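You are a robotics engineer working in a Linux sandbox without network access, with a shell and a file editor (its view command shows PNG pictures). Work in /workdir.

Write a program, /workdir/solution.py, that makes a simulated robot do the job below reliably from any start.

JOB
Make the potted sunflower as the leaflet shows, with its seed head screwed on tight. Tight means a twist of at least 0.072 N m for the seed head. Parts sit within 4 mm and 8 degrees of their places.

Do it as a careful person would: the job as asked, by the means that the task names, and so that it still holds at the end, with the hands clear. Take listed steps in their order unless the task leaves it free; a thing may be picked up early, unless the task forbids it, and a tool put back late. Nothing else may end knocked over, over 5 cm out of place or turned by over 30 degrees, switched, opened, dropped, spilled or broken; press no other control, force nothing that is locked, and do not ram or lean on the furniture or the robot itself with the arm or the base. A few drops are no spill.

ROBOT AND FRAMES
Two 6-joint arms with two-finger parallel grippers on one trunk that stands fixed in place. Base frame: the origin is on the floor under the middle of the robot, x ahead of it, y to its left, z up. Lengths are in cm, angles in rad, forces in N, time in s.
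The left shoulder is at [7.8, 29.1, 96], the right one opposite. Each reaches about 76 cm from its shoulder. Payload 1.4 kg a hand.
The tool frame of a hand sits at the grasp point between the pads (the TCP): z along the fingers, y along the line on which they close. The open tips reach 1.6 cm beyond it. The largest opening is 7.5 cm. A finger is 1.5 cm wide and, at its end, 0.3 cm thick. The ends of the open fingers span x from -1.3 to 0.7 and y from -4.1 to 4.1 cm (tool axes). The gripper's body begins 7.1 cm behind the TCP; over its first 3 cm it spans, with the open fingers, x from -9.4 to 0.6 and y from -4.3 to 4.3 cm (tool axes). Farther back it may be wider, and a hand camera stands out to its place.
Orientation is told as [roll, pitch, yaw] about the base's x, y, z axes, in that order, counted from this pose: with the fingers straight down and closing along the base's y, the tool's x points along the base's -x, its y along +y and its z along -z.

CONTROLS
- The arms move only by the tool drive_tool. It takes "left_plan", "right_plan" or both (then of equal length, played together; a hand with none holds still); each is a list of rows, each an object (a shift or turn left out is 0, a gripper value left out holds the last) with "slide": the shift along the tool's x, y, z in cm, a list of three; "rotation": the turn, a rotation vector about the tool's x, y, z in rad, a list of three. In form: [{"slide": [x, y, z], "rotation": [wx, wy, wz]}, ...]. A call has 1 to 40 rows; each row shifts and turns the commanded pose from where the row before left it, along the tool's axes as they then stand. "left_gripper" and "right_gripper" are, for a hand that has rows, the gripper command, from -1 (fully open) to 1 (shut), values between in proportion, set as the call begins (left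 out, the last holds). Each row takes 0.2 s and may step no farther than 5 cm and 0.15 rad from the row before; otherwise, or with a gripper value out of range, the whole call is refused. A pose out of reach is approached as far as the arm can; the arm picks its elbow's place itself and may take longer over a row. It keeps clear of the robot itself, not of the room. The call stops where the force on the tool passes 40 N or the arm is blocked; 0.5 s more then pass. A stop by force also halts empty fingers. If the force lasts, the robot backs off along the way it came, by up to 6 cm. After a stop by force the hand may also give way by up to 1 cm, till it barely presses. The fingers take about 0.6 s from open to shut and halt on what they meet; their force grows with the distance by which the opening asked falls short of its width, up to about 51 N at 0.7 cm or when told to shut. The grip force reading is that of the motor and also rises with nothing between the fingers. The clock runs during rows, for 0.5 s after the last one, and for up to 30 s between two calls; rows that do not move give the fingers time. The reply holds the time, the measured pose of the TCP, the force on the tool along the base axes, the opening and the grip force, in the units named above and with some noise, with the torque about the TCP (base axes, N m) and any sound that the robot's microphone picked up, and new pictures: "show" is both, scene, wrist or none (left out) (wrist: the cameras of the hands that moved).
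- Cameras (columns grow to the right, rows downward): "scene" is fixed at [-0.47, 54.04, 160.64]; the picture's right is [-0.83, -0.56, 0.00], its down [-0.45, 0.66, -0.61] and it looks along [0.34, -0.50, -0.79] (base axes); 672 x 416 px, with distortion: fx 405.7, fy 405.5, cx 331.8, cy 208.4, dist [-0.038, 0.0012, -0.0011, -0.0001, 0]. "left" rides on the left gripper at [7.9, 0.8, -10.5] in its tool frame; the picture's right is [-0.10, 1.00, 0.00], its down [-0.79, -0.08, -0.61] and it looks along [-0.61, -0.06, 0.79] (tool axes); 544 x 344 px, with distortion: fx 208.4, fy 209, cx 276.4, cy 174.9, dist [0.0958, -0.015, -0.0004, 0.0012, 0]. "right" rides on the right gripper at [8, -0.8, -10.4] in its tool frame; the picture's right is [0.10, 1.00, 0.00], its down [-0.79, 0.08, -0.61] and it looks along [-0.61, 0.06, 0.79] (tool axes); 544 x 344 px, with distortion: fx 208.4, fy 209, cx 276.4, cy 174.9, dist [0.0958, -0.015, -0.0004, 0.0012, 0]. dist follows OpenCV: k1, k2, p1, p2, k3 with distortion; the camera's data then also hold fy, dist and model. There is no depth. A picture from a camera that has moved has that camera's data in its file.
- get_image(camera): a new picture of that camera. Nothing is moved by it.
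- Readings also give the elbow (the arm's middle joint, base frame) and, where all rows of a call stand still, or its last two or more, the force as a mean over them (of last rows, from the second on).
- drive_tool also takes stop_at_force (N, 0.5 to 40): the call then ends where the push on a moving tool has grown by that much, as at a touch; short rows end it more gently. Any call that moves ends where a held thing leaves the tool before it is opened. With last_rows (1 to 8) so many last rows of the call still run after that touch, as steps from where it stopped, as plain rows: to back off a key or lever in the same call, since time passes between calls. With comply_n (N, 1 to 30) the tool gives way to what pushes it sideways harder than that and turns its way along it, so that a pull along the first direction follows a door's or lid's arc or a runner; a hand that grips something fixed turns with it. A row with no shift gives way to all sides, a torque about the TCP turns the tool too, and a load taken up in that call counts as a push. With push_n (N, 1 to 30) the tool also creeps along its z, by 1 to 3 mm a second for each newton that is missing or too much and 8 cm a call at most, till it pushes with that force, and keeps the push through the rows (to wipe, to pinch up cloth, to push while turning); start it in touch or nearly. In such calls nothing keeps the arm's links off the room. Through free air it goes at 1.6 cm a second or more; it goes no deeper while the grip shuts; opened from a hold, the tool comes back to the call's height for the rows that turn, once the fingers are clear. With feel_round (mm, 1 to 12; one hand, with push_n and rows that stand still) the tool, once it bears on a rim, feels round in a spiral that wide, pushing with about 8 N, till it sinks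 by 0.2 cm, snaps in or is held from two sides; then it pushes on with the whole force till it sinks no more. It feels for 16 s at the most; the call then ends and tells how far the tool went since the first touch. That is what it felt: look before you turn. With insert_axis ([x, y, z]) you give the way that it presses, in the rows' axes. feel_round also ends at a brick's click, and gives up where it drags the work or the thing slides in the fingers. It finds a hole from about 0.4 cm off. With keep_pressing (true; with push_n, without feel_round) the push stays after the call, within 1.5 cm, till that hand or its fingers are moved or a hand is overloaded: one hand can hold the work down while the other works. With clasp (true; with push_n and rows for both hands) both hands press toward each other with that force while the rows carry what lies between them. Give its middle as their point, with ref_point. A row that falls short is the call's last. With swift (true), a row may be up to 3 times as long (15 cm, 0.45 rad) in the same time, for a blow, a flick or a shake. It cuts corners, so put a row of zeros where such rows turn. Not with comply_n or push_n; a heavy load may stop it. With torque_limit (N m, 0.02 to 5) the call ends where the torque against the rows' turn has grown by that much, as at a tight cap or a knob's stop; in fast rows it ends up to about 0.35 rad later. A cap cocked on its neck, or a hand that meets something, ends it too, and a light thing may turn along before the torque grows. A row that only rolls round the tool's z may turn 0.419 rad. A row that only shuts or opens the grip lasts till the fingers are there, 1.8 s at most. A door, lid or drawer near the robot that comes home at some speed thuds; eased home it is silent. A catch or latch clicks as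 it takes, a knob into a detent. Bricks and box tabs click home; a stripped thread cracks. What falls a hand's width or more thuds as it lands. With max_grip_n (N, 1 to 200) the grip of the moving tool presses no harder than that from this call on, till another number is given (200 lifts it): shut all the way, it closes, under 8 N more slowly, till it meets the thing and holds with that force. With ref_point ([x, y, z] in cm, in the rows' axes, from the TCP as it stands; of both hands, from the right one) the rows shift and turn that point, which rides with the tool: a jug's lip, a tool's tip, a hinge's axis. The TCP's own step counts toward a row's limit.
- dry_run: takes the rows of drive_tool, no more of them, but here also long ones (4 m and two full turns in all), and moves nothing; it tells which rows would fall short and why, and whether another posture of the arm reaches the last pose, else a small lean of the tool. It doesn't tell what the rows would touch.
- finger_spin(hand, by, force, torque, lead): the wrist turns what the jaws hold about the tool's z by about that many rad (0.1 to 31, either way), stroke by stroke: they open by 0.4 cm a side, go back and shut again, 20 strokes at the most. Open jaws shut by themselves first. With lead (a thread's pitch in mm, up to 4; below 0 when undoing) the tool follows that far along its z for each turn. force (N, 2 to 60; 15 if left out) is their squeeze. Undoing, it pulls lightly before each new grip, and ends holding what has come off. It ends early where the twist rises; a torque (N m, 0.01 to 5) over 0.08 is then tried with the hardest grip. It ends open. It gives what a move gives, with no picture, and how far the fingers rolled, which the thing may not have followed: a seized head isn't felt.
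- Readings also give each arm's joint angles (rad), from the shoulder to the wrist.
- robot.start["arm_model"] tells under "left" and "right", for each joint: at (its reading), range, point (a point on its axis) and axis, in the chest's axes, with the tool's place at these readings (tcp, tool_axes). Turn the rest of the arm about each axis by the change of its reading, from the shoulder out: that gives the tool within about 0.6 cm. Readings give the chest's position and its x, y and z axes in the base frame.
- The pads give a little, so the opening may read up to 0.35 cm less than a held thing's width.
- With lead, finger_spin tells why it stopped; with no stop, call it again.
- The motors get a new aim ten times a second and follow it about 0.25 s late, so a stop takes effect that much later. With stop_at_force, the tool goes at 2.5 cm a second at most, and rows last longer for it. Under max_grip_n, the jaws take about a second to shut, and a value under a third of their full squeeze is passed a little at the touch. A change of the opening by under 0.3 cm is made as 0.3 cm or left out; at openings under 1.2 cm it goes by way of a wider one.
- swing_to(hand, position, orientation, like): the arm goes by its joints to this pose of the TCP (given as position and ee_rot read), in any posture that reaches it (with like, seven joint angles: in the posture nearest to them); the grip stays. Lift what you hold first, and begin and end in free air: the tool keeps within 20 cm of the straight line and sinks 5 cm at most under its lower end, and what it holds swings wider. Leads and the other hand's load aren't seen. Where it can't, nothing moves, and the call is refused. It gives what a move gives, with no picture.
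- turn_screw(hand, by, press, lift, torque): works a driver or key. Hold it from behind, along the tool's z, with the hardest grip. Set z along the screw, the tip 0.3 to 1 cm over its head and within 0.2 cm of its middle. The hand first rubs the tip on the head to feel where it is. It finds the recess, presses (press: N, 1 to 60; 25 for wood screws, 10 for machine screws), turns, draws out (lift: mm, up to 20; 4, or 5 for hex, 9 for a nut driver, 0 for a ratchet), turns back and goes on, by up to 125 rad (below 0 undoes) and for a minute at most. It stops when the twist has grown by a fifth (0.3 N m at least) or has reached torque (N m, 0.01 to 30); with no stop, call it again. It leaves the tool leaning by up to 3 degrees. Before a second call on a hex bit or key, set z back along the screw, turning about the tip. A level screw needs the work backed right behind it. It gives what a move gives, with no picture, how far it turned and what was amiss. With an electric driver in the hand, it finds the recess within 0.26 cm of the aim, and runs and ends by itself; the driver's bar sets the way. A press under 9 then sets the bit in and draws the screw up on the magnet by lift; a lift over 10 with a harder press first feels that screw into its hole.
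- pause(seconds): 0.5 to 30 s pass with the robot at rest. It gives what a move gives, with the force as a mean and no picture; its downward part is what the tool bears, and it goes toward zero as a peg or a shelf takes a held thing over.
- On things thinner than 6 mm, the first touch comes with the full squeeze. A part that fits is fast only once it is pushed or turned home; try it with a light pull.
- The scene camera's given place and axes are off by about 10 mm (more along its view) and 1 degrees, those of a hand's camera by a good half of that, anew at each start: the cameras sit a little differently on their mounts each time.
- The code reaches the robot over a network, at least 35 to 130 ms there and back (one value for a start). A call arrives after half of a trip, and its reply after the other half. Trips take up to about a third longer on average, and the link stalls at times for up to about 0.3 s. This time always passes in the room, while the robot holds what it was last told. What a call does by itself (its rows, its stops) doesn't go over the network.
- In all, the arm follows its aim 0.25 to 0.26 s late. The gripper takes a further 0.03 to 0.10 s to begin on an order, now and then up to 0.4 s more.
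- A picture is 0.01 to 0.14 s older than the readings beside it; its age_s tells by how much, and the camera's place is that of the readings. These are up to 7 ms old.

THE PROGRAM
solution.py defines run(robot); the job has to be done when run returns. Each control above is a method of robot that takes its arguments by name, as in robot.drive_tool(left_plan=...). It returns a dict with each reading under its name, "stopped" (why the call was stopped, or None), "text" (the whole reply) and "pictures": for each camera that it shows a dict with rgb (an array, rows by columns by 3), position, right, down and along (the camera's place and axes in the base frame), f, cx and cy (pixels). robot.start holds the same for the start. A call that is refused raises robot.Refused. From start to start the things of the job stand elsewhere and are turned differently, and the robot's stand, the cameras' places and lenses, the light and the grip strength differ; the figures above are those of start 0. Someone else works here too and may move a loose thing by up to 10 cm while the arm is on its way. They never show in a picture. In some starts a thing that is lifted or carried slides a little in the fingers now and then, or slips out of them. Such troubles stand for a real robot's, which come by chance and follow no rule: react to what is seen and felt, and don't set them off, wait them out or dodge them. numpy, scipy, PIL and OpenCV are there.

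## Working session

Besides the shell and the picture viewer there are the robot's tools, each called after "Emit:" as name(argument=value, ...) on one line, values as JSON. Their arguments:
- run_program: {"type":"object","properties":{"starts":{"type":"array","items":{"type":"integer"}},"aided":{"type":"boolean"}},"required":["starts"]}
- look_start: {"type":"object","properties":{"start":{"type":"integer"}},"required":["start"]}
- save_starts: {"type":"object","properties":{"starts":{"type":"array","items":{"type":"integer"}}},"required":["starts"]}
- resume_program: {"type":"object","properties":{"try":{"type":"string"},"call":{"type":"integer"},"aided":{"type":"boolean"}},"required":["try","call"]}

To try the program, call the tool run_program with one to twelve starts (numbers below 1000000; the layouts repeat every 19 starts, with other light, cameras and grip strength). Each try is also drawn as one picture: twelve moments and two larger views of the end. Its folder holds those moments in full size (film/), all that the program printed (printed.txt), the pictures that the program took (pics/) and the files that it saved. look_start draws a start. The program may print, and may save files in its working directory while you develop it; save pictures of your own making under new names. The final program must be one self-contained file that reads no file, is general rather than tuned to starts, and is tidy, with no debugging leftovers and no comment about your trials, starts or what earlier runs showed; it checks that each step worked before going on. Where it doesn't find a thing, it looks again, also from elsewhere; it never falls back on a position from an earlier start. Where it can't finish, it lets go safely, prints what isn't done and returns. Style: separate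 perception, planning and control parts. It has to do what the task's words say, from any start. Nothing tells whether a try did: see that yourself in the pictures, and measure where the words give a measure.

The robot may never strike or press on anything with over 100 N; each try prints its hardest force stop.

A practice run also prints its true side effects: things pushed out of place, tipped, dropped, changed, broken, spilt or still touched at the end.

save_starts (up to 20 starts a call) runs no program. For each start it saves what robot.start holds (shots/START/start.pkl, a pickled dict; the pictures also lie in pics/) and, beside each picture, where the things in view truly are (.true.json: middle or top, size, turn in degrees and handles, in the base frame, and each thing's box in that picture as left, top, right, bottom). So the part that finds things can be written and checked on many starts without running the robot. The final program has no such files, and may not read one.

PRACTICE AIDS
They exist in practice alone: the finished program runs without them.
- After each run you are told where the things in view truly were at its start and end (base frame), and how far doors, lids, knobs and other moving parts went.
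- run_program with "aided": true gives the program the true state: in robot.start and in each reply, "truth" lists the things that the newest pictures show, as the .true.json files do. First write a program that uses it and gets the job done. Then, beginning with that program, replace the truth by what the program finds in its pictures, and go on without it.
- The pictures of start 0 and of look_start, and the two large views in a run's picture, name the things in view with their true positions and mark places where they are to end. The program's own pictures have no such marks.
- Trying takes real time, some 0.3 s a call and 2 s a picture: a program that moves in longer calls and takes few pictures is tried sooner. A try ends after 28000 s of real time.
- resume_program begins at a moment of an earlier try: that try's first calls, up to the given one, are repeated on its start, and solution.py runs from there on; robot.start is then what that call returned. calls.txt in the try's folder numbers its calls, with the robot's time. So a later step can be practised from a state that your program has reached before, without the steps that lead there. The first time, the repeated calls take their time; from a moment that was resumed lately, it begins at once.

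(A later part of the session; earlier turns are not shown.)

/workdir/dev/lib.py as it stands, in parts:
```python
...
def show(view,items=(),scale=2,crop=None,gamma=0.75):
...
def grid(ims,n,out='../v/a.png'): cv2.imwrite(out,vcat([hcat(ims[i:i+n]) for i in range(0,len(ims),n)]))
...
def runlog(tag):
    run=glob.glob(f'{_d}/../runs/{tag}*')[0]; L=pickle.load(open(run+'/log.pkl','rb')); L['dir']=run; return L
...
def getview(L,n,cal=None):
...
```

```bash
cd /workdir/dev; cat p6_plan.py
```

```text
# =============================================================================== planning

FINGER_CORNER = np.array([0.6, 0.0, 1.6])  # the lowest point of a finger that is lifted forward
STEM_SEAT = 5.6                            # height of the planted stem's foot over the table
PLATFORM = (upright([2.0, 0.0, 79.0]), (15.5, 46.0), 0.0, 7.5)


def hand_spheres(opening):
    """Spheres (x, y, z, radius) that fill the hand, in the tool frame."""
    finger = np.array([[0.0, 0.1, 0.8, 0.6], [-0.8, 0.2, -0.6, 1.3], [-0.4, 0.6, -2.6, 1.2],
                       [-2.8, 0.3, -2.8, 1.4], [-0.7, 1.2, -4.8, 1.6], [-3.8, 0.6, -4.8, 1.6],
                       [-7.4, 1.0, -6.6, 1.8]]) + [0, opening / 2, 0, 0]
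    palm = [[x, y, -8.8, 2.2] for x in (-1.3, -4.4, -7.5) for y in (-2.8, 0, 2.8)]
    rest = [[-4.4, 0, -12.5, 3.6], [-4.4, 0, -17, 4.8], [4, 0, -11.5, 1.8], [8, 0, -11.2, 2.1]]
    return np.vstack([finger, finger * [1, -1, 1, 1], palm, rest])


def blocks_of(kind, pose):
    """Upright rounded blocks (pose, half sizes, corner radius, height) that hold a thing."""
    if kind is POT:
        return [(pose, (0, 0), 5.0, 6.7), (shifted(pose, 6.7 * UP), (0, 0), 5.72, POT_HEIGHT - 6.7)]
    if kind is STEM:
        return [(pose, (0, 0), 0.8, STEM_SHOULDER), (pose, (0, 0), 0.3, STEM_LENGTH)]
    x, y, z = np.abs(np.vstack(kind.pieces)).max(0)
    return [(pose, (x - y, 0), y, z)] if kind is LEAVES else [(pose, (0, 0), x, z)]


def gaps(spheres, blocks):
    """The least distance from each set of spheres, of shape (..., count, 4), to any block."""
    least = np.inf
    for pose, halves, radius, height in blocks:
        local = apply(inverse(pose), spheres[..., :3])
        side = length(np.maximum(np.abs(local[..., :2]) - halves, 0)) - radius - 1e-3
        end = np.abs(local[..., 2] - height / 2) - height / 2
        distance = np.hypot(np.maximum(side, 0), np.maximum(end, 0)) + np.minimum(np.maximum(side, end), 0)
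        least = np.minimum(least, np.min(distance - spheres[..., 3], -1))
    return least


def grip_frame(kind, heading, pitch):
    """The pose, in a part's own frame, of a hand that grips it from this heading."""
    tool = hand_frame(0.0, heading, pitch)
    return shifted(tool, kind.grip * UP - 0.25 * level(heading) - apply(tool, FINGER_CORNER))


def yaw_of(pose):
    return heading_of(pose[..., :3, 0])


class Scene:
    """What is known of the things: where they were last seen, and which a hand holds."""

    def __init__(self):
        self.boards = []
        self.fixtures = [PLATFORM, (upright([50.0, 0.0, TABLE - 5]), (80.0, 90.0), 0.0, 5.0)]
        self.seen = {}   # kind: Sighting
        self.held = {}   # arm: (kind, its pose in the tool frame)

    def keep_off_leaflet(self):
        """The leaflet leans back from just behind the pot; that room is never entered."""
        pot = self.seen[POT].point
        self.fixtures += [(upright(pot + [19 + 0.33 * height, 0, height]), (10.0, 19.0), 0.0, 4.0)
                          for height in range(0, 24, 4)]

    def blocks(self, ignoring=()):
        boards = [(pose, (13.5, 9.5), 0.0, BOARD_THICKNESS) for pose in self.boards]
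        return self.fixtures + boards + [block for kind, thing in self.seen.items() if kind not in ignoring
                                         for block in blocks_of(kind, thing.pose)]


class Planner:
    """Chooses poses and routes that are in reach and clear of the things and of the other arm."""

    def __init__(self, body, scene):
        self.body, self.scene = body, scene

    def spheres(self, arm, q, opening=None, loaded=True):
        """Spheres that fill the forearm, the hand and what it holds, at these joint angles."""
        local = hand_spheres(arm.opening if opening is None else opening)
        if loaded and arm in self.scene.held:
            kind, pose = self.scene.held[arm]
            corners = np.vstack(kind.pieces)
            axis = np.outer(np.linspace(0, STEM_LENGTH if kind is STEM else kind.height, 14), UP)
            points = apply(pose, np.vstack([corners[::len(corners) // 29], axis]))
            local = np.vstack([local, np.c_[points, np.full(len(points), 0.4)]])
        pivots = arm.pivots_at(q)
        forearm = [pivots[..., 3, :] + share * (pivots[..., 2, :] - pivots[..., 3, :]) for share in (0, 0.25, 0.5)]
        centres = np.concatenate([apply(arm.pose_at(q), local[:, :3]), np.stack(forearm, -2)], -2)
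        radii = np.broadcast_to(np.r_[local[:, 3], 5, 5, 5], centres.shape[:-1])
        return np.concatenate([centres, radii[..., None]], -1)

    def clearance(self, arm, q, ignoring=(), opening=None, other_q=None, loaded=True):
        """The arm's least distance from the things and the other arm, for each row of q."""
        own = self.spheres(arm, q, opening, loaded)
        other = self.body.other(arm)
        theirs = self.spheres(other, other.q if other_q is None else other_q)
        apart = (length(own[..., :, None, :3] - theirs[..., None, :, :3])
                 - own[..., :, None, 3] - theirs[..., None, :, 3])
        return np.minimum(gaps(own, self.scene.blocks(ignoring)), apart.min((-1, -2)) - 0.5)

    def rate(self, arm, poses, ignoring=(), **options):
        """Joint angles for poses, their clearance (below 0 if out of reach) and the joints' spare travel."""
        seed = np.zeros(poses.shape[:-2] + (6,)) + [0, 0.5, 1.4, 1.0, 1.57, 0]
        seed[..., 0] = arm.heading_to(poses[..., :3, 3])
        q, arrived = arm.solve(poses, seed)
        room = np.full(arrived.shape, -9.0)
        if arrived.any():
            room[arrived] = self.clearance(arm, q[arrived], ignoring, **options)
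        spare = np.minimum(q - arm.chain.low, arm.chain.high - q) - JOINT_MARGIN
        return q, room, spare.min(-1)

    def route(self, arm, goal, ignoring=()):
        """Waypoints of joint angles to goal: straight there, or by way of poses higher up and farther back."""
        ends = np.array([arm.q, goal])
        tight = np.minimum(self.clearance(arm, ends, ignoring), 2.5)
        tips = arm.pose_at(ends)[:, :3, 3]

        def legs(starts, stops):
            """For each leg: its length, plus a price for coming near things."""
            q = np.linspace(starts, stops, 16, axis=1)
            points = arm.pose_at(q)[..., :3, 3]
            wanted = np.minimum(2.5, np.min(tight + 0.2 * length(points[..., None, :] - tips), -1))
            short = np.max(wanted - self.clearance(arm, q, ignoring), -1).clip(0)
            return length(np.diff(points, axis=1)).sum(-1) + 8 * length(stops - starts) + 40 * short, short

        price, short = legs(ends[:1], ends[1:])
        if short[0] < 0.25:
            return [goal]
        options = [(price[0], short[0], [goal])]
        vias = []
        for q, pose in zip(ends, arm.pose_at(ends)):
            back = -level(arm.heading_to(pose[:3, 3]))
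            shifts = [rise * UP + retreat * back for rise, retreat in
                      ((5, 0), (12, 0), (2, 7), (8, 8), (18, 6), (8, 16), (22, 16), (0, 13))]
            vias.append(arm.solve(np.array([shifted(pose, shift) for shift in shifts]), q)[0])
        first, last = np.vstack([ends[:1], vias[0]]), np.vstack([ends[1:], vias[1]])
        out, home = legs(ends[[0] * len(first)], first), legs(last, ends[[1] * len(last)])
        for i, via in enumerate(first):
            if out[1][i] < 1.5:
                across = legs(np.tile(via, (len(last), 1)), last)
                options += [(out[0][i] + across[0][j] + home[0][j], max(out[1][i], across[1][j], home[1][j]),
                             [via, last[j], goal]) for j in range(len(last))]
        _, short, waypoints = min(options, key=lambda option: option[0])
        if short > 1.8:
            raise Trouble(f"there is no clear way for the {arm.name} arm")
        return waypoints

    def camera_poses(self, arm, point, azimuths, distances, elevations, sides, rises):
        """Tool poses whose camera has point that far to the side of, and above, the middle of its view."""
        poses = []
        for azimuth, distance, elevation, side, rise in product(azimuths, distances, elevations, sides, rises):
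            pose = hand_frame(0.0, azimuth + side, 0.914 - elevation - rise)
            camera = point + distance * (np.sin(elevation) * UP - np.cos(elevation) * level(azimuth))
            poses.append(shifted(pose, camera - apply(pose, inverse(arm.grip)[:3, 3])))
        return np.array(poses)

    def best(self, arm, poses, merits, ignoring=(), least_room=1.0, **options):
        """The joint angles of the pose with the most merit and room, or None."""
        q, room, spare = self.rate(arm, poses, ignoring, **options)
        score = np.where(room > least_room, merits + 0.3 * np.minimum(room, 3) + 2 * np.minimum(spare, 0.15), -np.inf)
        return q[np.argmax(score)] if np.isfinite(score.max()) else None

    def overlook(self, arm, point, distance):
        """Joint angles that look down on point from about this distance, with shut fingers out of the way."""
        azimuths = arm.heading_to(point) + np.linspace(-0.9, 0.9, 7)
        poses = self.camera_poses(arm, point, azimuths, distance * np.array([1, 1.2, 1.5]), (0.6, 0.8, 1.0),
                                  (0,), (-0.35,))
        sight = apply(poses, inverse(arm.grip)[None, :3, 3])[:, 0] - point
        return self.best(arm, poses, 2 * unit(sight)[:, 2] - 3 * length(sight) / distance, least_room=2.0)

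    def watch(self, arm, point, elevation, holder_q):
        """Joint angles from which this arm sees point from the side of the other one."""
        holder = self.body.other(arm)
        across = unit((holder.camera_at(holder_q)[:3, 3] - point) * [1, 1, 0])
        azimuths = arm.heading_to(point) + np.linspace(-0.6, 0.9, 7) * -arm.side
        poses = self.camera_poses(arm, point, azimuths, (16, 18, 21, 25), elevation + np.array([-0.15, 0, 0.15]),
                                  (-0.45, 0.45), (-0.15,))
        sight = apply(poses, inverse(arm.grip)[None, :3, 3])[:, 0] - point
        apart = angle_between(sight * [1, 1, 0], across)
        merits = 4 * np.sin(apart) - 0.2 * length(sight) - 2 * np.abs(np.arcsin(unit(sight)[:, 2]) - elevation)
        return self.best(arm, poses, merits, least_room=2.0, other_q=holder_q, opening=0.0)

    def work_spot(self):
        """A free place between the boards where both arms reach over the top of the stem."""
        pot = self.scene.seen[POT].point
        corners = [apply(pose, box((-13.5, 13.5), (-9.5, 9.5), (0,))) for pose in self.scene.boards]
        front = np.mean([np.sort(points[:, 0])[:2].mean() for points in corners])
        spots = np.vstack([pot, [[x, y, TABLE] for x in np.arange(max(front + 3.5, 34), pot[0] - 2)
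                                 for y in pot[1] + np.arange(-10, 11) if abs(y - pot[1]) < 0.6 * (pot[0] - x)]
                           or np.zeros((0, 3))])
        track = np.linspace(np.tile(pot, (len(spots), 1)), spots, 8, axis=1) + 0.8 * UP
        blocks = self.scene.blocks([POT])[len(self.scene.fixtures):]
        room = gaps(np.concatenate([track, np.full(track.shape[:2] + (1,), 4.6)], -1)[:, 1:], blocks)
        reach = np.max([length((spots - arm.base)[:, :2]) for arm in self.body.arms], 0)
        cost = np.maximum(reach, 46) + 0.15 * length(spots - pot) + 1.5 * np.maximum(3 - room, 0)
        cost[1:] += np.where(room[1:] < 0.7, np.inf, 2.0)
        return spots[np.argmin(cost)]

    def hook(self, arm, spot):
        """Tool poses (ready, engaged) that lay the shut fingers' backs against the pot's far side, or None."""
        pot = self.scene.seen[POT].point
        for slant, pitch in product((0.85, 0.7, 0.55), (1.05, 0.9, 1.2, 0.75)):
            ready, engaged = [hand_frame(pot + [4.5, arm.side * y, z], -arm.side * slant, pitch, -arm.side * 1.35)
                              for y, z in ((7.5, 4.8), (1.4, 4.0))]
            track = [ready] + [shifted(engaged, share * (spot - pot)) for share in np.linspace(0, 1, 6)]
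            if self.rate(arm, np.array(track), [POT], opening=0.0)[1].min() > 1.0:
                return ready, engaged
        return None

    def rate_tracks(self, arm, tracks, ignoring, **options):
        """The merit of each track of tool poses: roomy, far from the joints' ends and straight ahead."""
        _, room, spare = self.rate(arm, tracks, ignoring, **options)
        room, spare, first = room.min(-1), spare.min(-1), tracks[..., 0, :, :]
        askew = wrap(yaw_of(first) + np.pi - arm.heading_to(first[..., :3, 3]))
        return np.where(room > 0.1, np.minimum(room, 1.5) + 4 * np.minimum(spare, 0.2) - askew ** 2, -np.inf)

    def carrying(self, arm, grip, points, yaws, ignoring):
        """The yaw at which a part held with this grip is best carried upright through points, and its merit."""
        tracks = np.array([[upright(point, yaw) @ grip for point in points] for yaw in yaws])
        merits = self.rate_tracks(arm, tracks, ignoring, loaded=False, opening=3.0)
        return yaws[np.argmax(merits)], merits.max()

    def grips(self, kind, pitches):
        """All ways (merit, arm, grip) to take a part from where it was seen, the best first."""
        pose, ways = self.scene.seen[kind].pose, []
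        for arm in self.body.arms:
            headings = arm.heading_to(pose[:3, 3]) - yaw_of(pose) + np.linspace(-1.4, 1.4, 15)
            grips = np.array([grip_frame(kind, heading, pitch) for heading in headings for pitch in pitches])
            tracks = np.stack([pose @ grips, shifted(pose, 4 * UP) @ grips], 1)
            merits = self.rate_tracks(arm, tracks, [kind], opening=2 * kind.radius + 1.4)
            ways += [(merit, arm, grip) for merit, grip in zip(merits, grips) if np.isfinite(merit)]
        return sorted(ways, key=lambda way: -way[0])
```

```bash
cd /workdir/dev; cat p7_job.py; cat shim.py; cat lib.py
```

```text
# ==================================================================================== job

# places to look from: reach, azimuth toward the middle, height, pitch, swivel toward the middle
SURVEY = ((24, 0.0, 100, 0.0, 0.0), (27, 0.65, 100, 0.15, 0.0), (34, 0.55, 100, 0.55, -0.55),
          (28, -0.25, 99, 0.4, 0.65))
RESTING = (21, 0.0, 102, 0.3, 0.0)
PARTS = (STEM, LEAVES, CALYX, LARGE_RING, SMALL_RING, SEED_HEAD)


def station(arm, reach, azimuth, height, pitch, swivel):
    point = arm.base + reach * level(-arm.side * azimuth)
    return arm.joints_for(hand_frame([*point[:2], height], -arm.side * (azimuth + swivel), pitch))


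class Job:
    """The steps of the leaflet, each with its checks."""

    def __init__(self, robot):
        self.body, self.scene = Body(robot), Scene()
        self.planner = Planner(self.body, self.scene)

    def go(self, arm, q, ignoring=()):
        if not self.body.travel({arm: self.planner.route(arm, q, ignoring)}):
            raise Trouble(f"the {arm.name} arm was stopped on its way")

    def rest(self, arm):
        arm.drift = np.eye(4)
        self.go(arm, station(arm, *RESTING))

    def survey(self):
        """Looks over the bench, calibrates both arms by it and finds all things."""
        body, views = self.body, []
        for arm in body.arms:
            if arm.pose[2, 3] < 98:
                body.slide(arm, hand_frame([*arm.pose[:2, 3], 100], 0.0, 0.35), 2.0)
        for index, place in enumerate(SURVEY):
            body.travel({arm: [station(arm, *place)] for arm in body.arms})
            views += [body.look(arm) for arm in body.arms]
            if index == 0:
                body.set_opening({arm: 0.0 for arm in body.arms})
                views += [body.look(arm) for arm in body.arms]
        for arm in body.arms:
            calibrate_fingers(arm, [view for view in views if view.arm is arm])
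        views = views[2:]
        calibrate_arms(body.arms, views)
        self.scene.boards = list(calibrate_arms(body.arms, views))
        for kind in (POT, *PARTS):
            self.scene.seen[kind] = search(kind, views)
        self.scene.keep_off_leaflet()
        stem = self.scene.seen[STEM]
        board = min(self.scene.boards, key=lambda pose: length(pose[:3, 3] - stem.point))
        stem.pose = upright(stem.point, yaw_of(board))

    def fetch_pot(self):
        """Draws the pot, between the backs of both hands, to where both arms reach over the stem."""
        body, spot, pot = self.body, self.planner.work_spot(), self.scene.seen[POT]
        if length(spot - pot.point) < 0.1:
            return
        hooks = {arm: self.planner.hook(arm, spot) for arm in body.arms}
        for arm, (ready, _) in hooks.items():
            self.go(arm, self.planner.rate(arm, ready[None])[0][0])
        body.drive({arm: arm.joints_for(between(arm.pose, engaged, 0.6)) for arm, (_, engaged) in hooks.items()},
                   free=False)
        pull = (spot - pot.point) * [1, 1, 0]
        body.drive({arm: arm.joints_for(between(engaged, shifted(engaged, pull), 0.6))
                    for arm, (_, engaged) in hooks.items()}, free=False)
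        body.drive({arm: arm.joints_for(between(arm.pose, shifted(ready, pull + 2 * UP), 0.8))
                    for arm, (ready, _) in hooks.items()})
        pot.pose = upright(spot)
        for arm in body.arms:
            self.rest(arm)

    def find_hole(self):
        """Measures the pot and the yaw of its square hole from close by."""
        views = []
        for arm in self.body.arms:
            self.go(arm, self.planner.overlook(arm, self.scene.seen[POT].point + SOIL_HEIGHT * UP, 19))
            views.append(self.body.look(arm))
            self.rest(arm)
        pot = measure(POT, views, self.scene.seen[POT].pose, doubt(2, 0.3, 0.005, 0.005), (30, 20, 12, 8, 5, 3))
        tries = [measure(POT_HOLE, views, upright(pot.point, yaw), doubt(0.3, 0.3, 0.005, 0.2), (4, 3, 2, 2))
                 for yaw in np.arange(4) * np.pi / 8]
        self.scene.seen[POT] = min(tries, key=lambda sighting: -sighting.support)

    def observe(self, arm, kind, views, spread):
        """Adds a picture to views and measures the part anew."""
        views.append(self.body.look(arm))
        self.scene.seen[kind] = measure(kind, views[::-1][:2], self.scene.seen[kind].pose, spread, (14, 9, 5, 3, 2))
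        return self.scene.seen[kind]

    def pick(self, arm, kind, grip):
        body, scene, views = self.body, self.scene, []
        spread = doubt(0.7, 0.3, 0.01, 0.001) if kind is STEM else doubt(0.7, 0.4, 0.1, 0.1)
        body.set_opening({arm: 2 * kind.radius + (2.4 if kind is STEM else 1.4)})
        backing = -3.0 * level(yaw_of(scene.seen[kind].pose @ grip) + np.pi) if kind is STEM else 3.0 * UP
        self.go(arm, self.planner.rate(arm, shifted(scene.seen[kind].pose @ grip, 1.5 * backing)[None])[0][0])
        for share in (0.5, 0.0, 0.0):
            seen = self.observe(arm, kind, views, spread)
            body.slide(arm, shifted(seen.pose @ grip, share * backing), 0.6)
        seen = self.observe(arm, kind, views, spread)
        body.set_opening({arm: 0.0}, squeeze=25)
        arm.held_width = arm.opening
        seen = self.observe(arm, kind, [], spread)
        scene.held[arm] = kind, inverse(arm.pose) @ scene.seen.pop(kind).pose
        body.slide(arm, shifted(arm.pose, 5 * UP), 0.5)

    def take(self, kind, pitches, points, yaws, ignoring):
        """Picks up a part so that it can be carried through points, and brings it to the first of them."""
        planner, ways, known = self.planner, [], {}
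        for merit, arm, grip in planner.grips(kind, pitches):
            key = (arm, round(grip[2, 2], 3), round(yaw_of(grip), 3) if kind is STEM else 0)
            if key not in known:
                known[key] = planner.carrying(arm, grip, points, yaws, [kind, *ignoring])[1]
            ways.append((merit + known[key], arm, grip))
        _, arm, grip = max(ways, key=lambda way: way[0])
        self.pick(arm, kind, grip)
        grip = inverse(self.scene.held[arm][1])
        yaw, _ = planner.carrying(arm, grip, points, yaws, ignoring)
        self.go(arm, planner.rate(arm, (upright(points[0], yaw) @ grip)[None])[0][0])
        return arm

    def watch(self, holder, point, elevation):
        arm = self.body.other(holder)
        self.go(arm, self.planner.watch(arm, point, elevation, holder.q))

    def sight_joint(self, arm, base, first=False):
        """Measures the held part and the thing it goes onto with both cameras; gives their poses."""
        scene, other = self.scene, self.body.other(arm)
        kind, held = scene.held[arm]
        views = [self.body.look(arm), self.body.look(other)]
        name = POT if base is POT_HOLE else base
        loose = 0.7 if first else 0.25
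        things = {kind: Sighting(arm.pose @ held, doubt(0.15, 0.15, 0.04, 0.04)),
                  base: Sighting(scene.seen[name].pose, doubt(loose, loose, 0.015, 0.02))}
        found, cameras = measure_together(things, views, doubt(loose, loose, 0.01, 0.01),
                                          (16, 11, 7, 4, 3, 2) if first else (9, 6, 4, 3, 2))
        other.drift = cameras[1] @ inverse(views[1].camera) @ other.drift
        scene.held[arm] = kind, inverse(arm.pose) @ found[kind].pose
        scene.seen[name] = found[base]
        return found[kind].pose, found[base].pose

    def line_up(self, arm, base, height, gap, within):
        """Brings the held part onto the axis of base, gap above this height on it."""
        for attempt in range(10):
            part, mate = self.sight_joint(arm, base, first=not self.sighted)
            self.sighted = True
            entry = apply(mate, height * UP)
            rise = part[2, 3] - entry[2]
            drift = self.body.dip_path(arm, part[:3, 3], gap)[1] * (base is STEM)
            miss = entry + gap * UP - drift * rise - part[:3, 3]
            twist = wrap(yaw_of(mate) - yaw_of(part), np.pi / 2) if base is POT_HOLE else 0.0
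            swing = turn(UP * twist) @ turn_onto(part[:3, 2], mate[:3, 2])
            print("line", self.body.robot.n, miss, turn_vector(swing).round(3))
            if length(miss[:2]) > 0.4 or abs(miss[2]) > 0.6 * gap or length(turn_vector(swing)) > 0.04:
                self.body.slide(arm, shifted(turned_about(arm.pose, part[:3, 3], swing), miss), 0.5)
            elif length(miss[:2]) > within:
                print("  trim left", self.body.trim(arm, part[:3, 3], miss, 0.7 * within))
            else:
                return rise
        raise Trouble("the part could not be lined up")

    def lower(self, arm, base, height, press=0.0):
        part, mate = arm.pose @ self.scene.held[arm][1], self.scene.seen[base].pose
        self.body.slide(arm, shifted(arm.pose, apply(mate, (height - press) * UP) - part[:3, 3]), 0.3, free=False)

    def release(self, arm):
        kind, held = self.scene.held.pop(arm)
        self.scene.seen[kind] = Sighting(arm.pose @ held, doubt(0.3, 0.3, 0.03, 0.03))
        self.body.set_opening({arm: 2 * kind.radius + 1.6})
        self.body.slide(arm, arm.pose @ frame(origin=[0, 0, -4.5]), 0.6)

    def plant_stem(self):
        pot = self.scene.seen[POT]
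        yaws = yaw_of(pot.pose) + np.arange(4) * np.pi / 2
        points = [pot.point + (SOIL_HEIGHT + 2) * UP, pot.point + STEM_SEAT * UP]
        arm = self.take(STEM, (0.9,), points, yaws, [])
        self.watch(arm, pot.point + (SOIL_HEIGHT + 1) * UP, 0.5)
        self.sighted = False
        self.line_up(arm, POT_HOLE, SOIL_HEIGHT, 0.7, 0.15)
        for height in (SOIL_HEIGHT - 1.0, STEM_SEAT - 1.2):
            self.lower(arm, POT, height)
            part, mate = self.sight_joint(arm, POT_HOLE)
            print("stem", height, apply(inverse(mate), part[:3, 3]), part[:3, 2], arm.force)
        self.body.slide(arm, arm.pose, free=False)
        self.release(arm)
        self.check(STEM)

    def check(self, kind):
        views = [self.body.look(arm) for arm in self.body.arms]
        self.scene.seen[kind] = seen = measure(kind, views, self.scene.seen[kind].pose, doubt(0.4, 0.8, 0.03, 0.05))
        print("check", kind.name, seen.point, seen.pose[:3, 2], seen.support)
        for arm in self.body.arms:
            self.rest(arm)
        self.body.set_opening({arm: 0.0 for arm in self.body.arms})

    def thread_on(self, kind, seat):
        stem = self.scene.seen[STEM].pose
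        points = apply(stem, np.outer([STEM_LENGTH + 2, max(seat, 10)], UP))
        arm = self.take(kind, (0.5, 0.6, 0.7), points, np.arange(0, 6.28, 0.15), PARTS)
        self.watch(arm, apply(stem, STEM_LENGTH * UP), 0.05)
        self.sighted = False
        entries = [(STEM_LENGTH, 0.15), (STEM_SHOULDER, 0.05)] if kind is LEAVES else [(STEM_LENGTH, 0.05)]
        for height, within in entries:
            if height < STEM_LENGTH:
                self.lower(arm, STEM, height + 0.6)
            rise = self.line_up(arm, STEM, height, 0.5, within)
            self.body.dip(arm, (arm.pose @ self.scene.held[arm][1])[:3, 3], rise + 0.7)
            part, mate = self.sight_joint(arm, STEM)
            print("dip", height, apply(inverse(mate), part[:3, 3]), part[:3, 2], arm.force)
        self.lower(arm, STEM, max(seat + 0.1, 10.3))
        part, mate = self.sight_joint(arm, STEM)
        print("low", apply(inverse(mate), part[:3, 3]), part[:3, 2], arm.force)
        self.release(arm)
        self.check(kind)

    def steps(self):
        seats = {LEAVES: STEM_FLANGE, CALYX: STEM_SHOULDER, LARGE_RING: STEM_SHOULDER + 1.2, SMALL_RING: STEM_SHOULDER + 2.7}
        return [self.survey, self.fetch_pot, self.find_hole, self.plant_stem] + [
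            lambda kind=kind, seat=seat: self.thread_on(kind, seat) for kind, seat in seats.items()]


def run(robot):
    for step in Job(robot).steps():
        step()


# ---------------------------------------------------------------- development shim (not in the final file)
import pickle as _pk, traceback as _tb, base64 as _b64, zlib as _zl, time as _time
np.set_printoptions(precision=2, suppress=True, linewidth=170)
_LOG = {"views": [], "fits": [], "calls": [], "ckpt": {}}
_NAMES = {'plaster-filled flower pot': POT, 'sunflower stem': STEM, 'leaf pair': LEAVES, 'calyx': CALYX,
          'large petal ring': LARGE_RING, 'small petal ring': SMALL_RING, 'seed head': SEED_HEAD}
_KINDS = {k: v for k, v in globals().items() if isinstance(v, Kind)}
_KNAME = {v: k for k, v in _KINDS.items()}
class _Proxy:
    def __init__(s, robot, n=0): s._r = robot; s.start = robot.start; s.Refused = robot.Refused; s.n = n; s.truth = {}; s.last = robot.start
    def __getattr__(s, name):
        f = getattr(s._r, name)
        def g(*a, **k):
            r = f(*a, **k); s.n += 1; s.last = r
            tr = r.get("truth")
            if tr:
                for t in (tr["things"] if isinstance(tr, dict) else tr): s.truth[t["name"]] = dict(t, call=s.n)
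            _LOG["calls"].append(dict(n=s.n, name=name, args={x: y for x, y in k.items() if "plan" not in x}, rows=max([len(y) for x, y in k.items() if "plan" in x] + [0]),
                aims={a.name: a.aim.copy() for a in _JOB[0].body.arms},
                reply={x: y for x, y in r.items() if x not in ("pictures", "arm_model")}))
            if r.get("stopped") or "out of reach" in r["text"]: print("  !", s.n, r.get("stopped"), [l[:150] for l in r["text"].split("\n") if "reach" in l])
            for l in r["text"].split("\n"):
                if "sound" in l.lower() or "heard" in l.lower(): print("  ~", s.n, l[:150])
            return r
        return g
_JOB = [None]
def _cal(a): return dict(offsets=a.offsets.copy(), mount=a.mount.copy(), grip=a.grip.copy(), q=a.q.copy(), opening=a.opening, way=a.way.copy(), drift=a.drift.copy(), stand=a.stand.copy())
_look = Body.look
def _look2(self, arm):
    v = _look(self, arm); v.n = self.robot.n
    p = self.robot.last["pictures"][arm.name]
    _LOG["views"].append(dict(n=v.n, arm=arm.name, pic={k: x for k, x in p.items() if k != "rgb"}, arms={a.name: _cal(a) for a in self.arms},
                              truth={k: dict(t) for k, t in self.robot.truth.items()},
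                              held={a.name: (_KNAME[h[0]], h[1]) for a, h in _JOB[0].scene.held.items()}))
    return v
Body.look = _look2
_mt = measure_together
def measure_together(things, views, slack, *a, **k):
    r = _mt(things, views, slack, *a, **k)
    d = lambda T: {_KNAME.get(x, x.name): (y.pose.copy(), y.covariance.copy(), y.support) for x, y in T.items()}
    _LOG["fits"].append(dict(things=d(things), views=[v.n for v in views], slack=slack, a=a, found=d(r[0]), cameras=[v.camera for v in views], cams=r[1], at=_JOB[0].body.robot.n))
    return r
class _P(_pk.Pickler):
    def persistent_id(s, o):
        if isinstance(o, Kind): return _KNAME[o]
        if isinstance(o, _Proxy): return "robot"
        if isinstance(o, type) and o.__name__ in globals() and globals()[o.__name__] is o and o.__module__ == Kind.__module__: return "cls:" + o.__name__
def _dump(job):
    import io; f = io.BytesIO(); _P(f, 2).dump(job); return f.getvalue()
def _load(data, robot):
    import io
    class U(_pk.Unpickler):
        def persistent_load(s, i): return robot if i == "robot" else globals()[i[4:] if i.startswith("cls:") else i]
    return U(io.BytesIO(data)).load()
def run(robot):
    if _RESUME:
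        first, n, data = _RESUME; robot = _Proxy(robot, n); job = _load(_zl.decompress(_b64.b64decode(data)), robot)
    else:
        first = 0; robot = _Proxy(robot); job = Job(robot)
        _LOG["start"] = {k: ({c: {x: y for x, y in p.items() if x != "rgb"} for c, p in v.items()} if k == "pictures" else v) for k, v in robot.start.items()}
    _JOB[0] = job
    try:
        for i, step in enumerate(job.steps()):
            if i < first: continue
            _LOG["ckpt"][i] = (robot.n, _dump(job))
            if i >= _STOP: break
            t = _time.process_time(); step()
            print("step", i, "done: call", robot.n, "clock", [c["reply"]["clock"] for c in _LOG["calls"] if "clock" in c["reply"]][-1:], "cpu %.0f" % (_time.process_time() - t))
        _extra(job)
    except Exception:
        print("".join(_tb.format_exc().splitlines(True)[-9:]))
    _LOG["ckpt"]["end"] = (robot.n, _dump(job))
    _pk.dump(_LOG, open("log.pkl", "wb"))
def _extra(job): pass
import os,pickle,glob,json,time
from scipy.optimize import least_squares
_d=os.path.dirname(os.path.abspath(__file__))
for _f in sorted(glob.glob(_d+'/p[0-9]_*.py')):
    if 'tmp' not in _f: exec(compile(open(_f).read(),_f,'exec'))
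np.set_printoptions(precision=3,suppress=True,linewidth=170)
def load(path):
    S,L=pickle.load(open(path,'rb')); A={n:Arm(S,n) for n in ('left','right')}; V=[]
    for l in L:
        a=A[l['arm']]; a.q=l['q']; a.opening=l['opening']; v=View(l['pic'],a); v.log=l; V.append(v)
    return S,A,V
def show(view,items=(),scale=2,crop=None,gamma=0.75):
    "items: (pixels,colour)"
    im=(255*np.clip(view.rgb[...,::-1],0,1)**gamma).astype(np.uint8)
    x0,y0,x1,y1=crop or (0,0,im.shape[1],im.shape[0]); x0=max(int(x0),0); y0=max(int(y0),0)
    im=im[y0:int(y1),x0:int(x1)]
    if im.size==0: return np.zeros((10,10,3),np.uint8)
    im=cv2.resize(im,None,fx=scale,fy=scale,interpolation=cv2.INTER_CUBIC)
    for px,c in items:
        for p in px:
            if np.all(np.abs(p)<5000): cv2.circle(im,tuple(np.int32(((p-[x0,y0]+0.5)*scale-0.5)*8)),8,c,-1,cv2.LINE_AA,3)
    return im[::-1,::-1].copy()
def hcat(ims):
    H=max(i.shape[0] for i in ims); return np.hstack([cv2.copyMakeBorder(i,0,H-i.shape[0],0,3,0) for i in ims])
def vcat(ims):
    W=max(i.shape[1] for i in ims); return np.vstack([cv2.copyMakeBorder(i,0,3,0,W-i.shape[1],0) for i in ims])
def grid(ims,n,out='../v/a.png'): cv2.imwrite(out,vcat([hcat(ims[i:i+n]) for i in range(0,len(ims),n)]))
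def nudged_own(P,x): return P@frame(turn(x[3:6]),x[:3])
def hulldist(view,placement,pieces,px):
    "signed pixel distance of points to the union"
    best=np.full(len(px),1e9)
    for piece in pieces:
        p=view.pixels(apply(placement,piece)); loc=apply(placement,piece); fl=loc[:,:2]/loc[:,2:]
        o=cv2.convexHull(np.float32(fl*200),returnPoints=False)[:,0]; h=fl[o]*200; s=np.roll(h,-1,0)-h; n=unit(s)@[[0,-1],[1,0]]
        best=np.minimum(best,(px@n.T-np.sum(h*n,1)).max(1))
    return best
def undist(view,px):
    K=np.array([[view.focal[0],0,view.centre[0]],[0,view.focal[1],view.centre[1]],[0,0,1]])
    return cv2.undistortPoints(px[:,None].astype(float),K,view.distortion)[:,0]*200
NAMES={'plaster-filled flower pot':POT,'sunflower stem':STEM,'leaf pair':LEAVES,'calyx':CALYX,'large petal ring':LARGE_RING,'small petal ring':SMALL_RING,'seed head':SEED_HEAD}
def truth(n):
    T={}
    for f in glob.glob(f'{_d}/../shots/{n%19}/pics/*.true.json'):
        for t in json.load(open(f))['things']: T[t['name']]=t
    return T
class FakeRobot:
    def __init__(s,n): s.start=pickle.load(open(f'{_d}/../shots/{n}/start.pkl','rb'))
def world(n):
    b=Body(FakeRobot(n)); sc=Scene(); T=truth(n)
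    for name,k in NAMES.items():
        t=T[name]; sc.seen[k]=Sighting(upright([*t['centre'][:2],max(t['foot_top_z'][0],t['centre'][2]-t['size'][2]/2)],np.radians(t['yaw'])),np.eye(6))
    sc.boards=[upright([*T[k]['centre'][:2],75],np.radians(T[k]['yaw'])) for k in ('petal board','stem board')]
    sc.keep_off_leaflet()
    for a in b.arms: a.q=station(a,*RESTING); a.opening=0
    return b,sc,Planner(b,sc)
def hpr(P):
    z=P[:3,2]; h=heading_of(z); p=np.arccos(-z[2]); R=hand_frame(0.,h,p)[:3,:3].T@P[:3,:3]; return np.round([h,p,np.arctan2(R[1,0],R[0,0])],2)
def runlog(tag):
    run=glob.glob(f'{_d}/../runs/{tag}*')[0]; L=pickle.load(open(run+'/log.pkl','rb')); L['dir']=run; return L
_S0=None
def arms_of(cal,start):
    A={}
    for n,c in cal.items():
        a=Arm(start,n); a.__dict__.update({k:np.copy(x) if isinstance(x,np.ndarray) else x for k,x in c.items()}); A[n]=a
    return A
def startof(L):
    if 'start' in L: return L['start']
    n=L['dir'].split('start')[-1]
    for r in sorted(glob.glob(f'{_d}/../runs/*_start{n}/log.pkl'))[::-1]:
        M=pickle.load(open(r,'rb'))
        if isinstance(M,dict) and 'start' in M: L['start']=M['start']; return M['start']
def getview(L,n,cal=None):
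    e=[v for v in L['views'] if v['n']==n][0]; A=arms_of(e['arms'],startof(L))
    if cal:
        for k,a in A.items(): a.offsets,a.mount,a.grip,a.stand=cal[k]['offsets'],cal[k]['mount'],cal[k]['grip'],cal[k].get('stand',np.eye(4))
    a=A[e['arm']]; o=A['left' if e['arm']=='right' else 'right']
    F=sorted([f for f in glob.glob(L['dir']+'/pics/*.png') if 'scene' not in f],key=lambda f:int(os.path.basename(f).split('_')[0]))
    f=F[len(F)-len(L['views'])+[v['n'] for v in L['views']].index(n)]; assert e['arm'] in f
    v=View(dict(e['pic'],rgb=cv2.imread(f)[...,::-1]),a); v.n=n; v.log=e; v.other=o
    v.hide(a.grip,fingers(a.opening)+[PALM]); v.hide(inverse(v.camera)@o.pose,fingers(o.opening)+HAND_BODY); return v
KINDS={k:v for k,v in list(globals().items()) if isinstance(v,Kind)}
def fitpics(L,ats,scale=4,w=70,h=50,up=0.5,draw=True,which=0):
    ims=[]
    for f in [f for f in L['fits'] if f['at'] in ats]:
        for n,cam in zip(f['views'],f['cams']):
            v=getview(L,n); it=[]
            for (k,(P,C,s)),col in zip(f['found'].items(),((255,255,0),(255,0,255),(0,0,255),(0,255,255))):
                for c in KINDS[k].contours: it.append((v.outline(inverse(cam)@P,c.pieces)[1],col))
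            c=v.pixels(apply(inverse(cam)@list(f['found'].values())[which][0],up*UP)); ims.append(show(v,it if draw else [],scale,(c[0]-w,c[1]-h,c[0]+w,c[1]+h)))
    return ims
def fitlist(L,a=0,b=1e9):
    for f in L['fits']:
        if a<=f['at']<=b: print(f['at'],*['%s %s %s %.2f'%(k,P[:3,3].round(2),P[:2,2].round(3),s) for k,(P,C,s) in f['found'].items()],(f['cams'][-1]-f['cameras'][-1])[:3,3].round(2))
```

View /workdir/v/a.png

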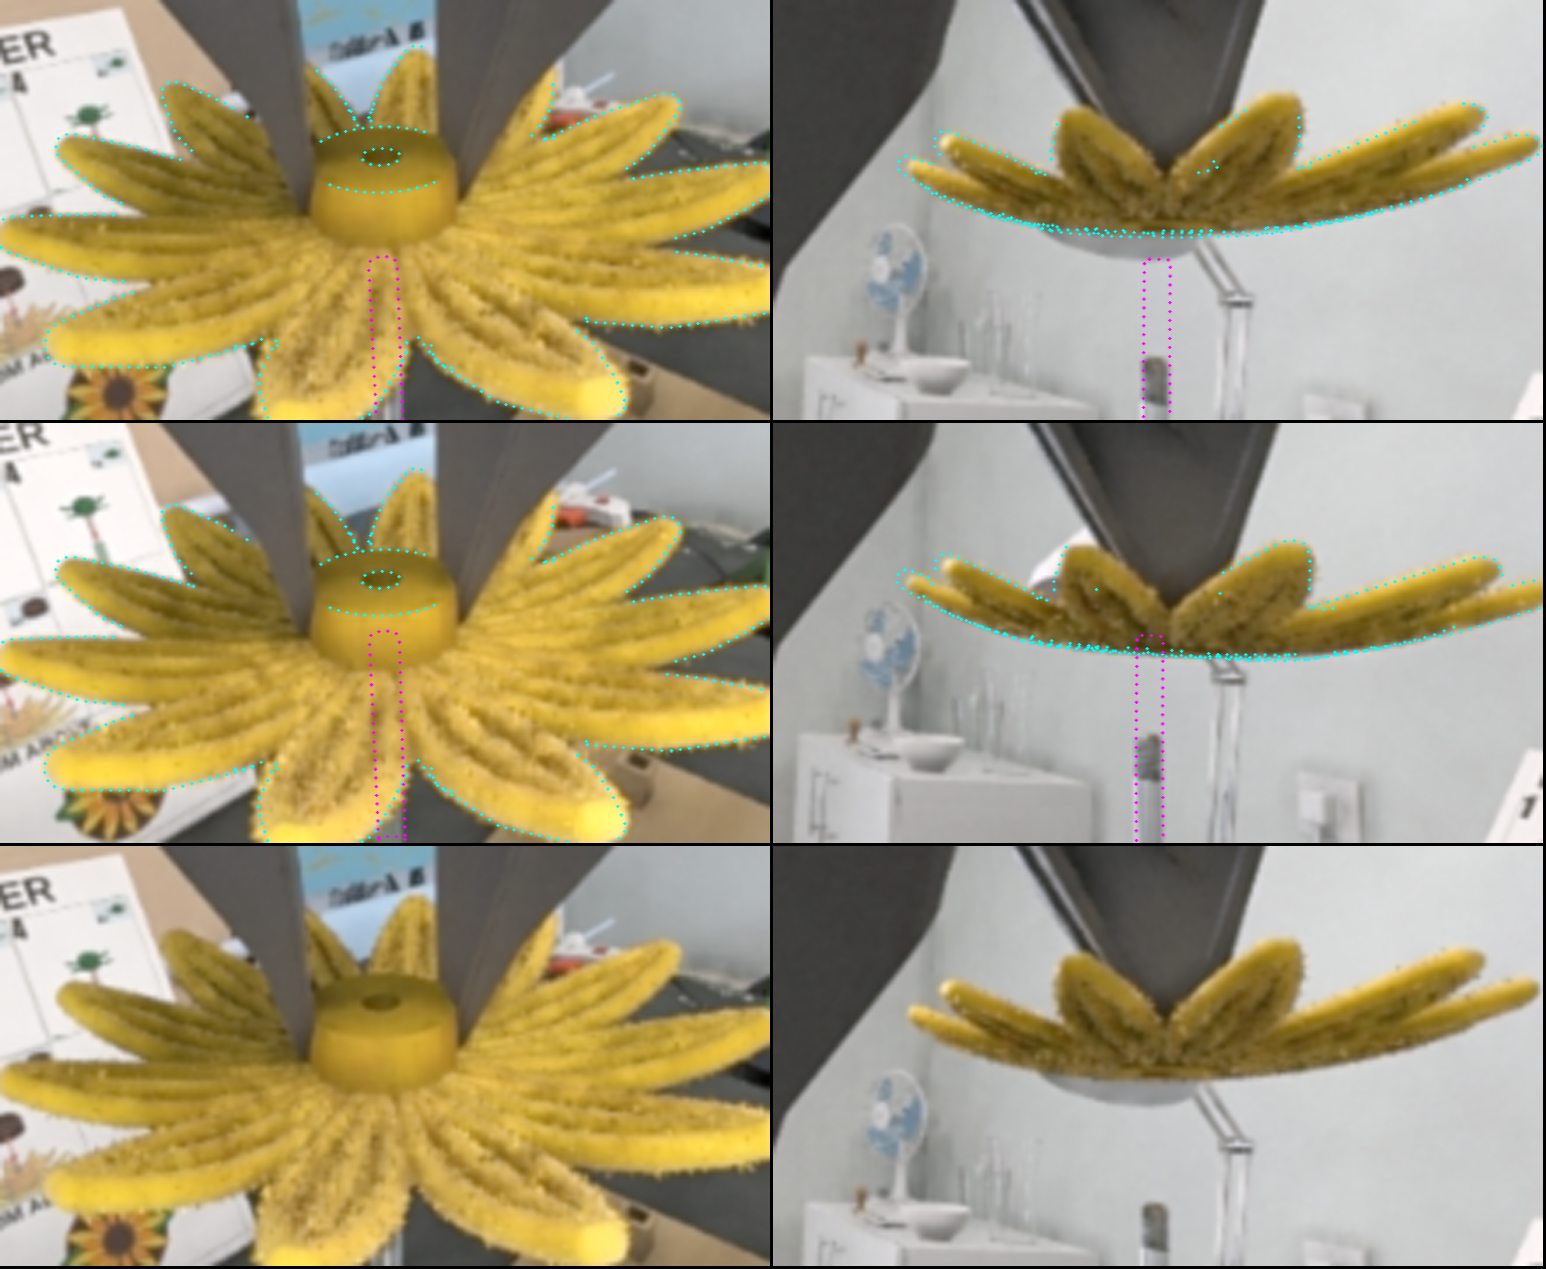

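```bash
cd /workdir/dev; cat > t.py <<'E'
from lib import *
L=runlog('016_start0')
print([ (v['n'],v['arm'][0]) for v in L['views']])
ims=[]
for f in L['fits']:
    if f['at'] in (236,): 
        for n in f['views']: ims.append(show(getview(L,n),[],1.45))
ats=[f['at'] for f in L['fits'] if 'CALYX' in f['things'] and 'STEM' in f['things']]; print(ats)
ats2=[f['at'] for f in L['fits'] if 'LEAVES' in f['things'] and 'STEM' in f['things']]; print(ats2)
for f in L['fits']:
    if f['at'] in (ats[2],ats2[2]): 
        for n in f['views']: ims.append(show(getview(L,n),[],1.45))
grid(ims,2)
E
python3 t.py; cat ../runs/016_start0/printed.txt | head -90
```

```text
[(2, 'l'), (3, 'r'), (5, 'l'), (6, 'r'), (8, 'l'), (9, 'r'), (11, 'l'), (12, 'r'), (14, 'l'), (15, 'r'), (24, 'l'), (27, 'r'), (31, 'r'), (33, 'r'), (35, 'r'), (37, 'r'), (39, 'r'), (43, 'r'), (44, 'l'), (46, 'r'), (47, 'l'), (49, 'r'), (50, 'l'), (52, 'r'), (53, 'l'), (55, 'r'), (56, 'l'), (58, 'r'), (59, 'l'), (63, 'l'), (64, 'r'), (70, 'r'), (72, 'r'), (74, 'r'), (76, 'r'), (78, 'r'), (82, 'r'), (83, 'l'), (85, 'r'), (86, 'l'), (88, 'r'), (89, 'l'), (92, 'r'), (93, 'l'), (95, 'r'), (96, 'l'), (98, 'r'), (99, 'l'), (101, 'r'), (102, 'l'), (104, 'r'), (105, 'l'), (112, 'r'), (113, 'l'), (116, 'r'), (117, 'l'), (119, 'r'), (120, 'l'), (122, 'r'), (123, 'l'), (126, 'l'), (127, 'r'), (133, 'l'), (135, 'l'), (137, 'l'), (139, 'l'), (141, 'l'), (145, 'l'), (146, 'r'), (148, 'l'), (149, 'r'), (156, 'l'), (157, 'r'), (159, 'l'), (160, 'r'), (162, 'l'), (163, 'r'), (165, 'l'), (166, 'r'), (169, 'l'), (170, 'r'), (176, 'l'), (178, 'l'), (180, 'l'), (182, 'l'), (184, 'l'), (188, 'l'), (189, 'r'), (197, 'l'), (198, 'r'), (200, 'l'), (201, 'r'), (203, 'l'), (204, 'r'), (209, 'l'), (210, 'r'), (213, 'l'), (214, 'r'), (219, 'l'), (220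, 'r'), (225, 'l'), (226, 'r'), (232, 'l'), (233, 'r'), (235, 'l'), (236, 'r'), (238, 'l'), (239, 'r'), (242, 'l'), (243, 'r'), (249, 'r'), (251, 'r'), (253, 'r'), (255, 'r'), (257, 'r'), (261, 'r'), (262, 'l'), (264, 'r'), (265, 'l'), (267, 'r'), (268, 'l'), (270, 'r'), (271, 'l'), (273, 'r'), (274, 'l'), (276, 'r'), (277, 'l'), (279, 'r'), (280, 'l'), (283, 'r'), (284, 'l'), (286, 'r'), (287, 'l'), (289, 'r'), (290, 'l'), (293, 'l'), (294, 'r')]
[146, 149, 157, 160, 163, 166]
[83, 86, 89, 93, 96, 99, 102, 105, 113, 117, 120, 123]
step 0 done: call 15 clock [16.5] cpu 7
step 1 done: call 22 clock [59.7] cpu 0
step 2 done: call 28 clock [82.6] cpu 0
line 44 [-0.26 -0.03 -1.23] [-0.   -0.02  0.12]
line 47 [ 0.09 -0.18 -0.12] [-0.01 -0.    0.04]
line 50 [-0.34 -0.22 -0.17] [-0.01  0.01  0.02]
line 53 [ 0.    0.02 -0.02] [-0.01 -0.    0.01]
stem 7.4 [-0.   -0.01  8.14] [-0.02  0.01  1.  ] [-1.7 -1.   4.3]
stem 4.3999999999999995 [ 1.6  -0.14  7.15] [-0.04 -0.11  0.99] [-2.4 -1.6  8. ]
check stem [40.89  2.88 81.65] [-0.05 -0.11  0.99] 0.4763125
step 3 done: call 67 clock [138.8] cpu 3
line 83 [ 0.66  0.81 -2.79] [ 0.03 -0.04 -0.  ]
line 86 [0.38 0.64 0.35] [ 0.02 -0.02  0.  ]
line 89 [0.13 0.29 0.19] [ 0.01 -0.01  0.  ]
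  trim left [ 0.11 -0.04 -0.  ]
line 93 [ 0.09 -0.07 -0.06] [-0.   -0.01 -0.  ]
dip 19.6 [ 0.09 -0.14 19.12] [-0.    0.01  1.  ] [-1.1 -0.9 -1.4]
line 99 [ 0.18 -0.19 -0.43] [ 0.01 -0.03  0.  ]
line 102 [ 0.01 -0.01  0.36] [ 0.01 -0.01  0.  ]
line 105 [-0.17 -0.08 -0.1 ] [0.   0.01 0.  ]
  trim left [-0.03 -0.04 -0.  ]
line 113 [ 0.   -0.05 -0.11] [0.   0.01 0.  ]
  trim left [-0.02 -0.04 -0.  ]
line 117 [-0.03  0.   -0.13] [0.   0.01 0.  ]
dip 14.4 [ 0.   -0.   13.96] [-0.01  0.02  1.  ] [-1.  -0.4  0.3]
low [-0.07 -0.03 10.92] [-0.02  0.01  1.  ] [-1.4  0.4  0.6]
check leaf pair [40.88  1.78 91.15] [-0.04  0.02  1.  ] 0.05393521
step 4 done: call 130 clock [220.1] cpu 4
line 146 [ 0.36 -0.19 -1.09] [-0.01  0.02 -0.  ]
line 149 [-0.   -0.1  -0.21] [-0.01  0.02 -0.  ]
  trim left [-0.01 -0.05 -0.  ]
line 157 [-0.01 -0.07 -0.01] [-0.01  0.02 -0.  ]
  trim left [-0.03 -0.02 -0.  ]
line 160 [ 0.   -0.01 -0.01] [-0.01  0.02 -0.  ]
dip 19.6 [ 0.02  0.03 19.25] [0.02 0.01 1.  ] [0.1 0.  0.3]
low [-0.09  0.02 14.82] [0.02 0.02 1.  ] [ 1.3 -1.5  0.6]
check calyx [40.56  1.54 95.26] [-0.    0.01  1.  ] 0.78338903
step 5 done: call 173 clock [281.2] cpu 3
line 189 [-0.28  0.07  0.12] [-0.03  0.01  0.  ]
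  trim left [-0.06  0.    0.  ]
line 198 [-0.07 -0.04  0.53] [-0.03  0.    0.  ]
line 201 [-0.1  -0.36  0.67] [-0.01 -0.01  0.  ]
line 204 [ 0.07 -0.08  0.25] [-0. -0.  0.]
  trim left [ 0.04  0.03 -0.  ]
line 210 [ 0.03  0.08 -0.21] [ 0.01  0.01 -0.  ]
  trim left [ 0.02 -0.01 -0.  ]
line 214 [ 0.05 -0.01 -0.19] [-0.    0.01 -0.  ]
  trim left [ 0.03 -0.02 -0.  ]
line 220 [ 0.04 -0.07 -0.21] [-0.01  0.01 -0.  ]
  trim left [ 0.02 -0.04 -0.  ]
line 226 [ 0.05 -0.06 -0.21] [-0.01  0.01 -0.  ]
  trim left [ 0.01 -0.02 -0.  ]
line 233 [-0.03  0.02 -0.3 ] [-0.    0.01 -0.  ]
dip 19.6 [-0.09  0.02 19.23] [0.03 0.01 1.  ] [-1.6  1.2 -0.4]
low [-0.8   0.43 17.6 ] [-0.01  0.05  1.  ] [ 2.3 -0.7  3.8]
check large petal ring [ 41.26   0.96 100.15] [0.04 0.06 1.  ] 0.0547741
step 6 done: call 246 clock [373.7] cpu 5
line 262 [-0.41 -0.76 -3.26] [-0.06  0.04 -0.  ]
line 265 [-0.73 -0.92 -2.75] [-0.07  0.08 -0.  ]
  ~ 266 heard: thud
line 268 [1.35 1.   1.85] [ 0.07 -0.04 -0.  ]
line 271 [0.73 0.39 1.26] [ 0.07 -0.01 -0.  ]
line 274 [-0.14  0.14  0.38] [ 0.01 -0.03 -0.  ]
line 277 [-0.25  0.16  0.37] [-0.   -0.03  0.  ]
line 280 [-0.2  -0.03  0.24] [ 0.01 -0.02 -0.  ]
  trim left [-0.01  0.04  0.  ]
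line 284 [0.03 0.02 0.18] [ 0.01 -0.03 -0.  ]
dip 19.6 [ 0.13  0.1  19.57] [0.05 0.01 1.  ] [-0.1 -0.3  1. ]
low [-0.32 -0.32 18.29] [ 0.02 -0.02  1.  ] [2.2 1.2 2.6]
check small petal ring [41.17  1.65 99.74] [0.03 0.01 1.  ] 0.10727139
step 7 done: call 297 clock [443.4] cpu 4
```

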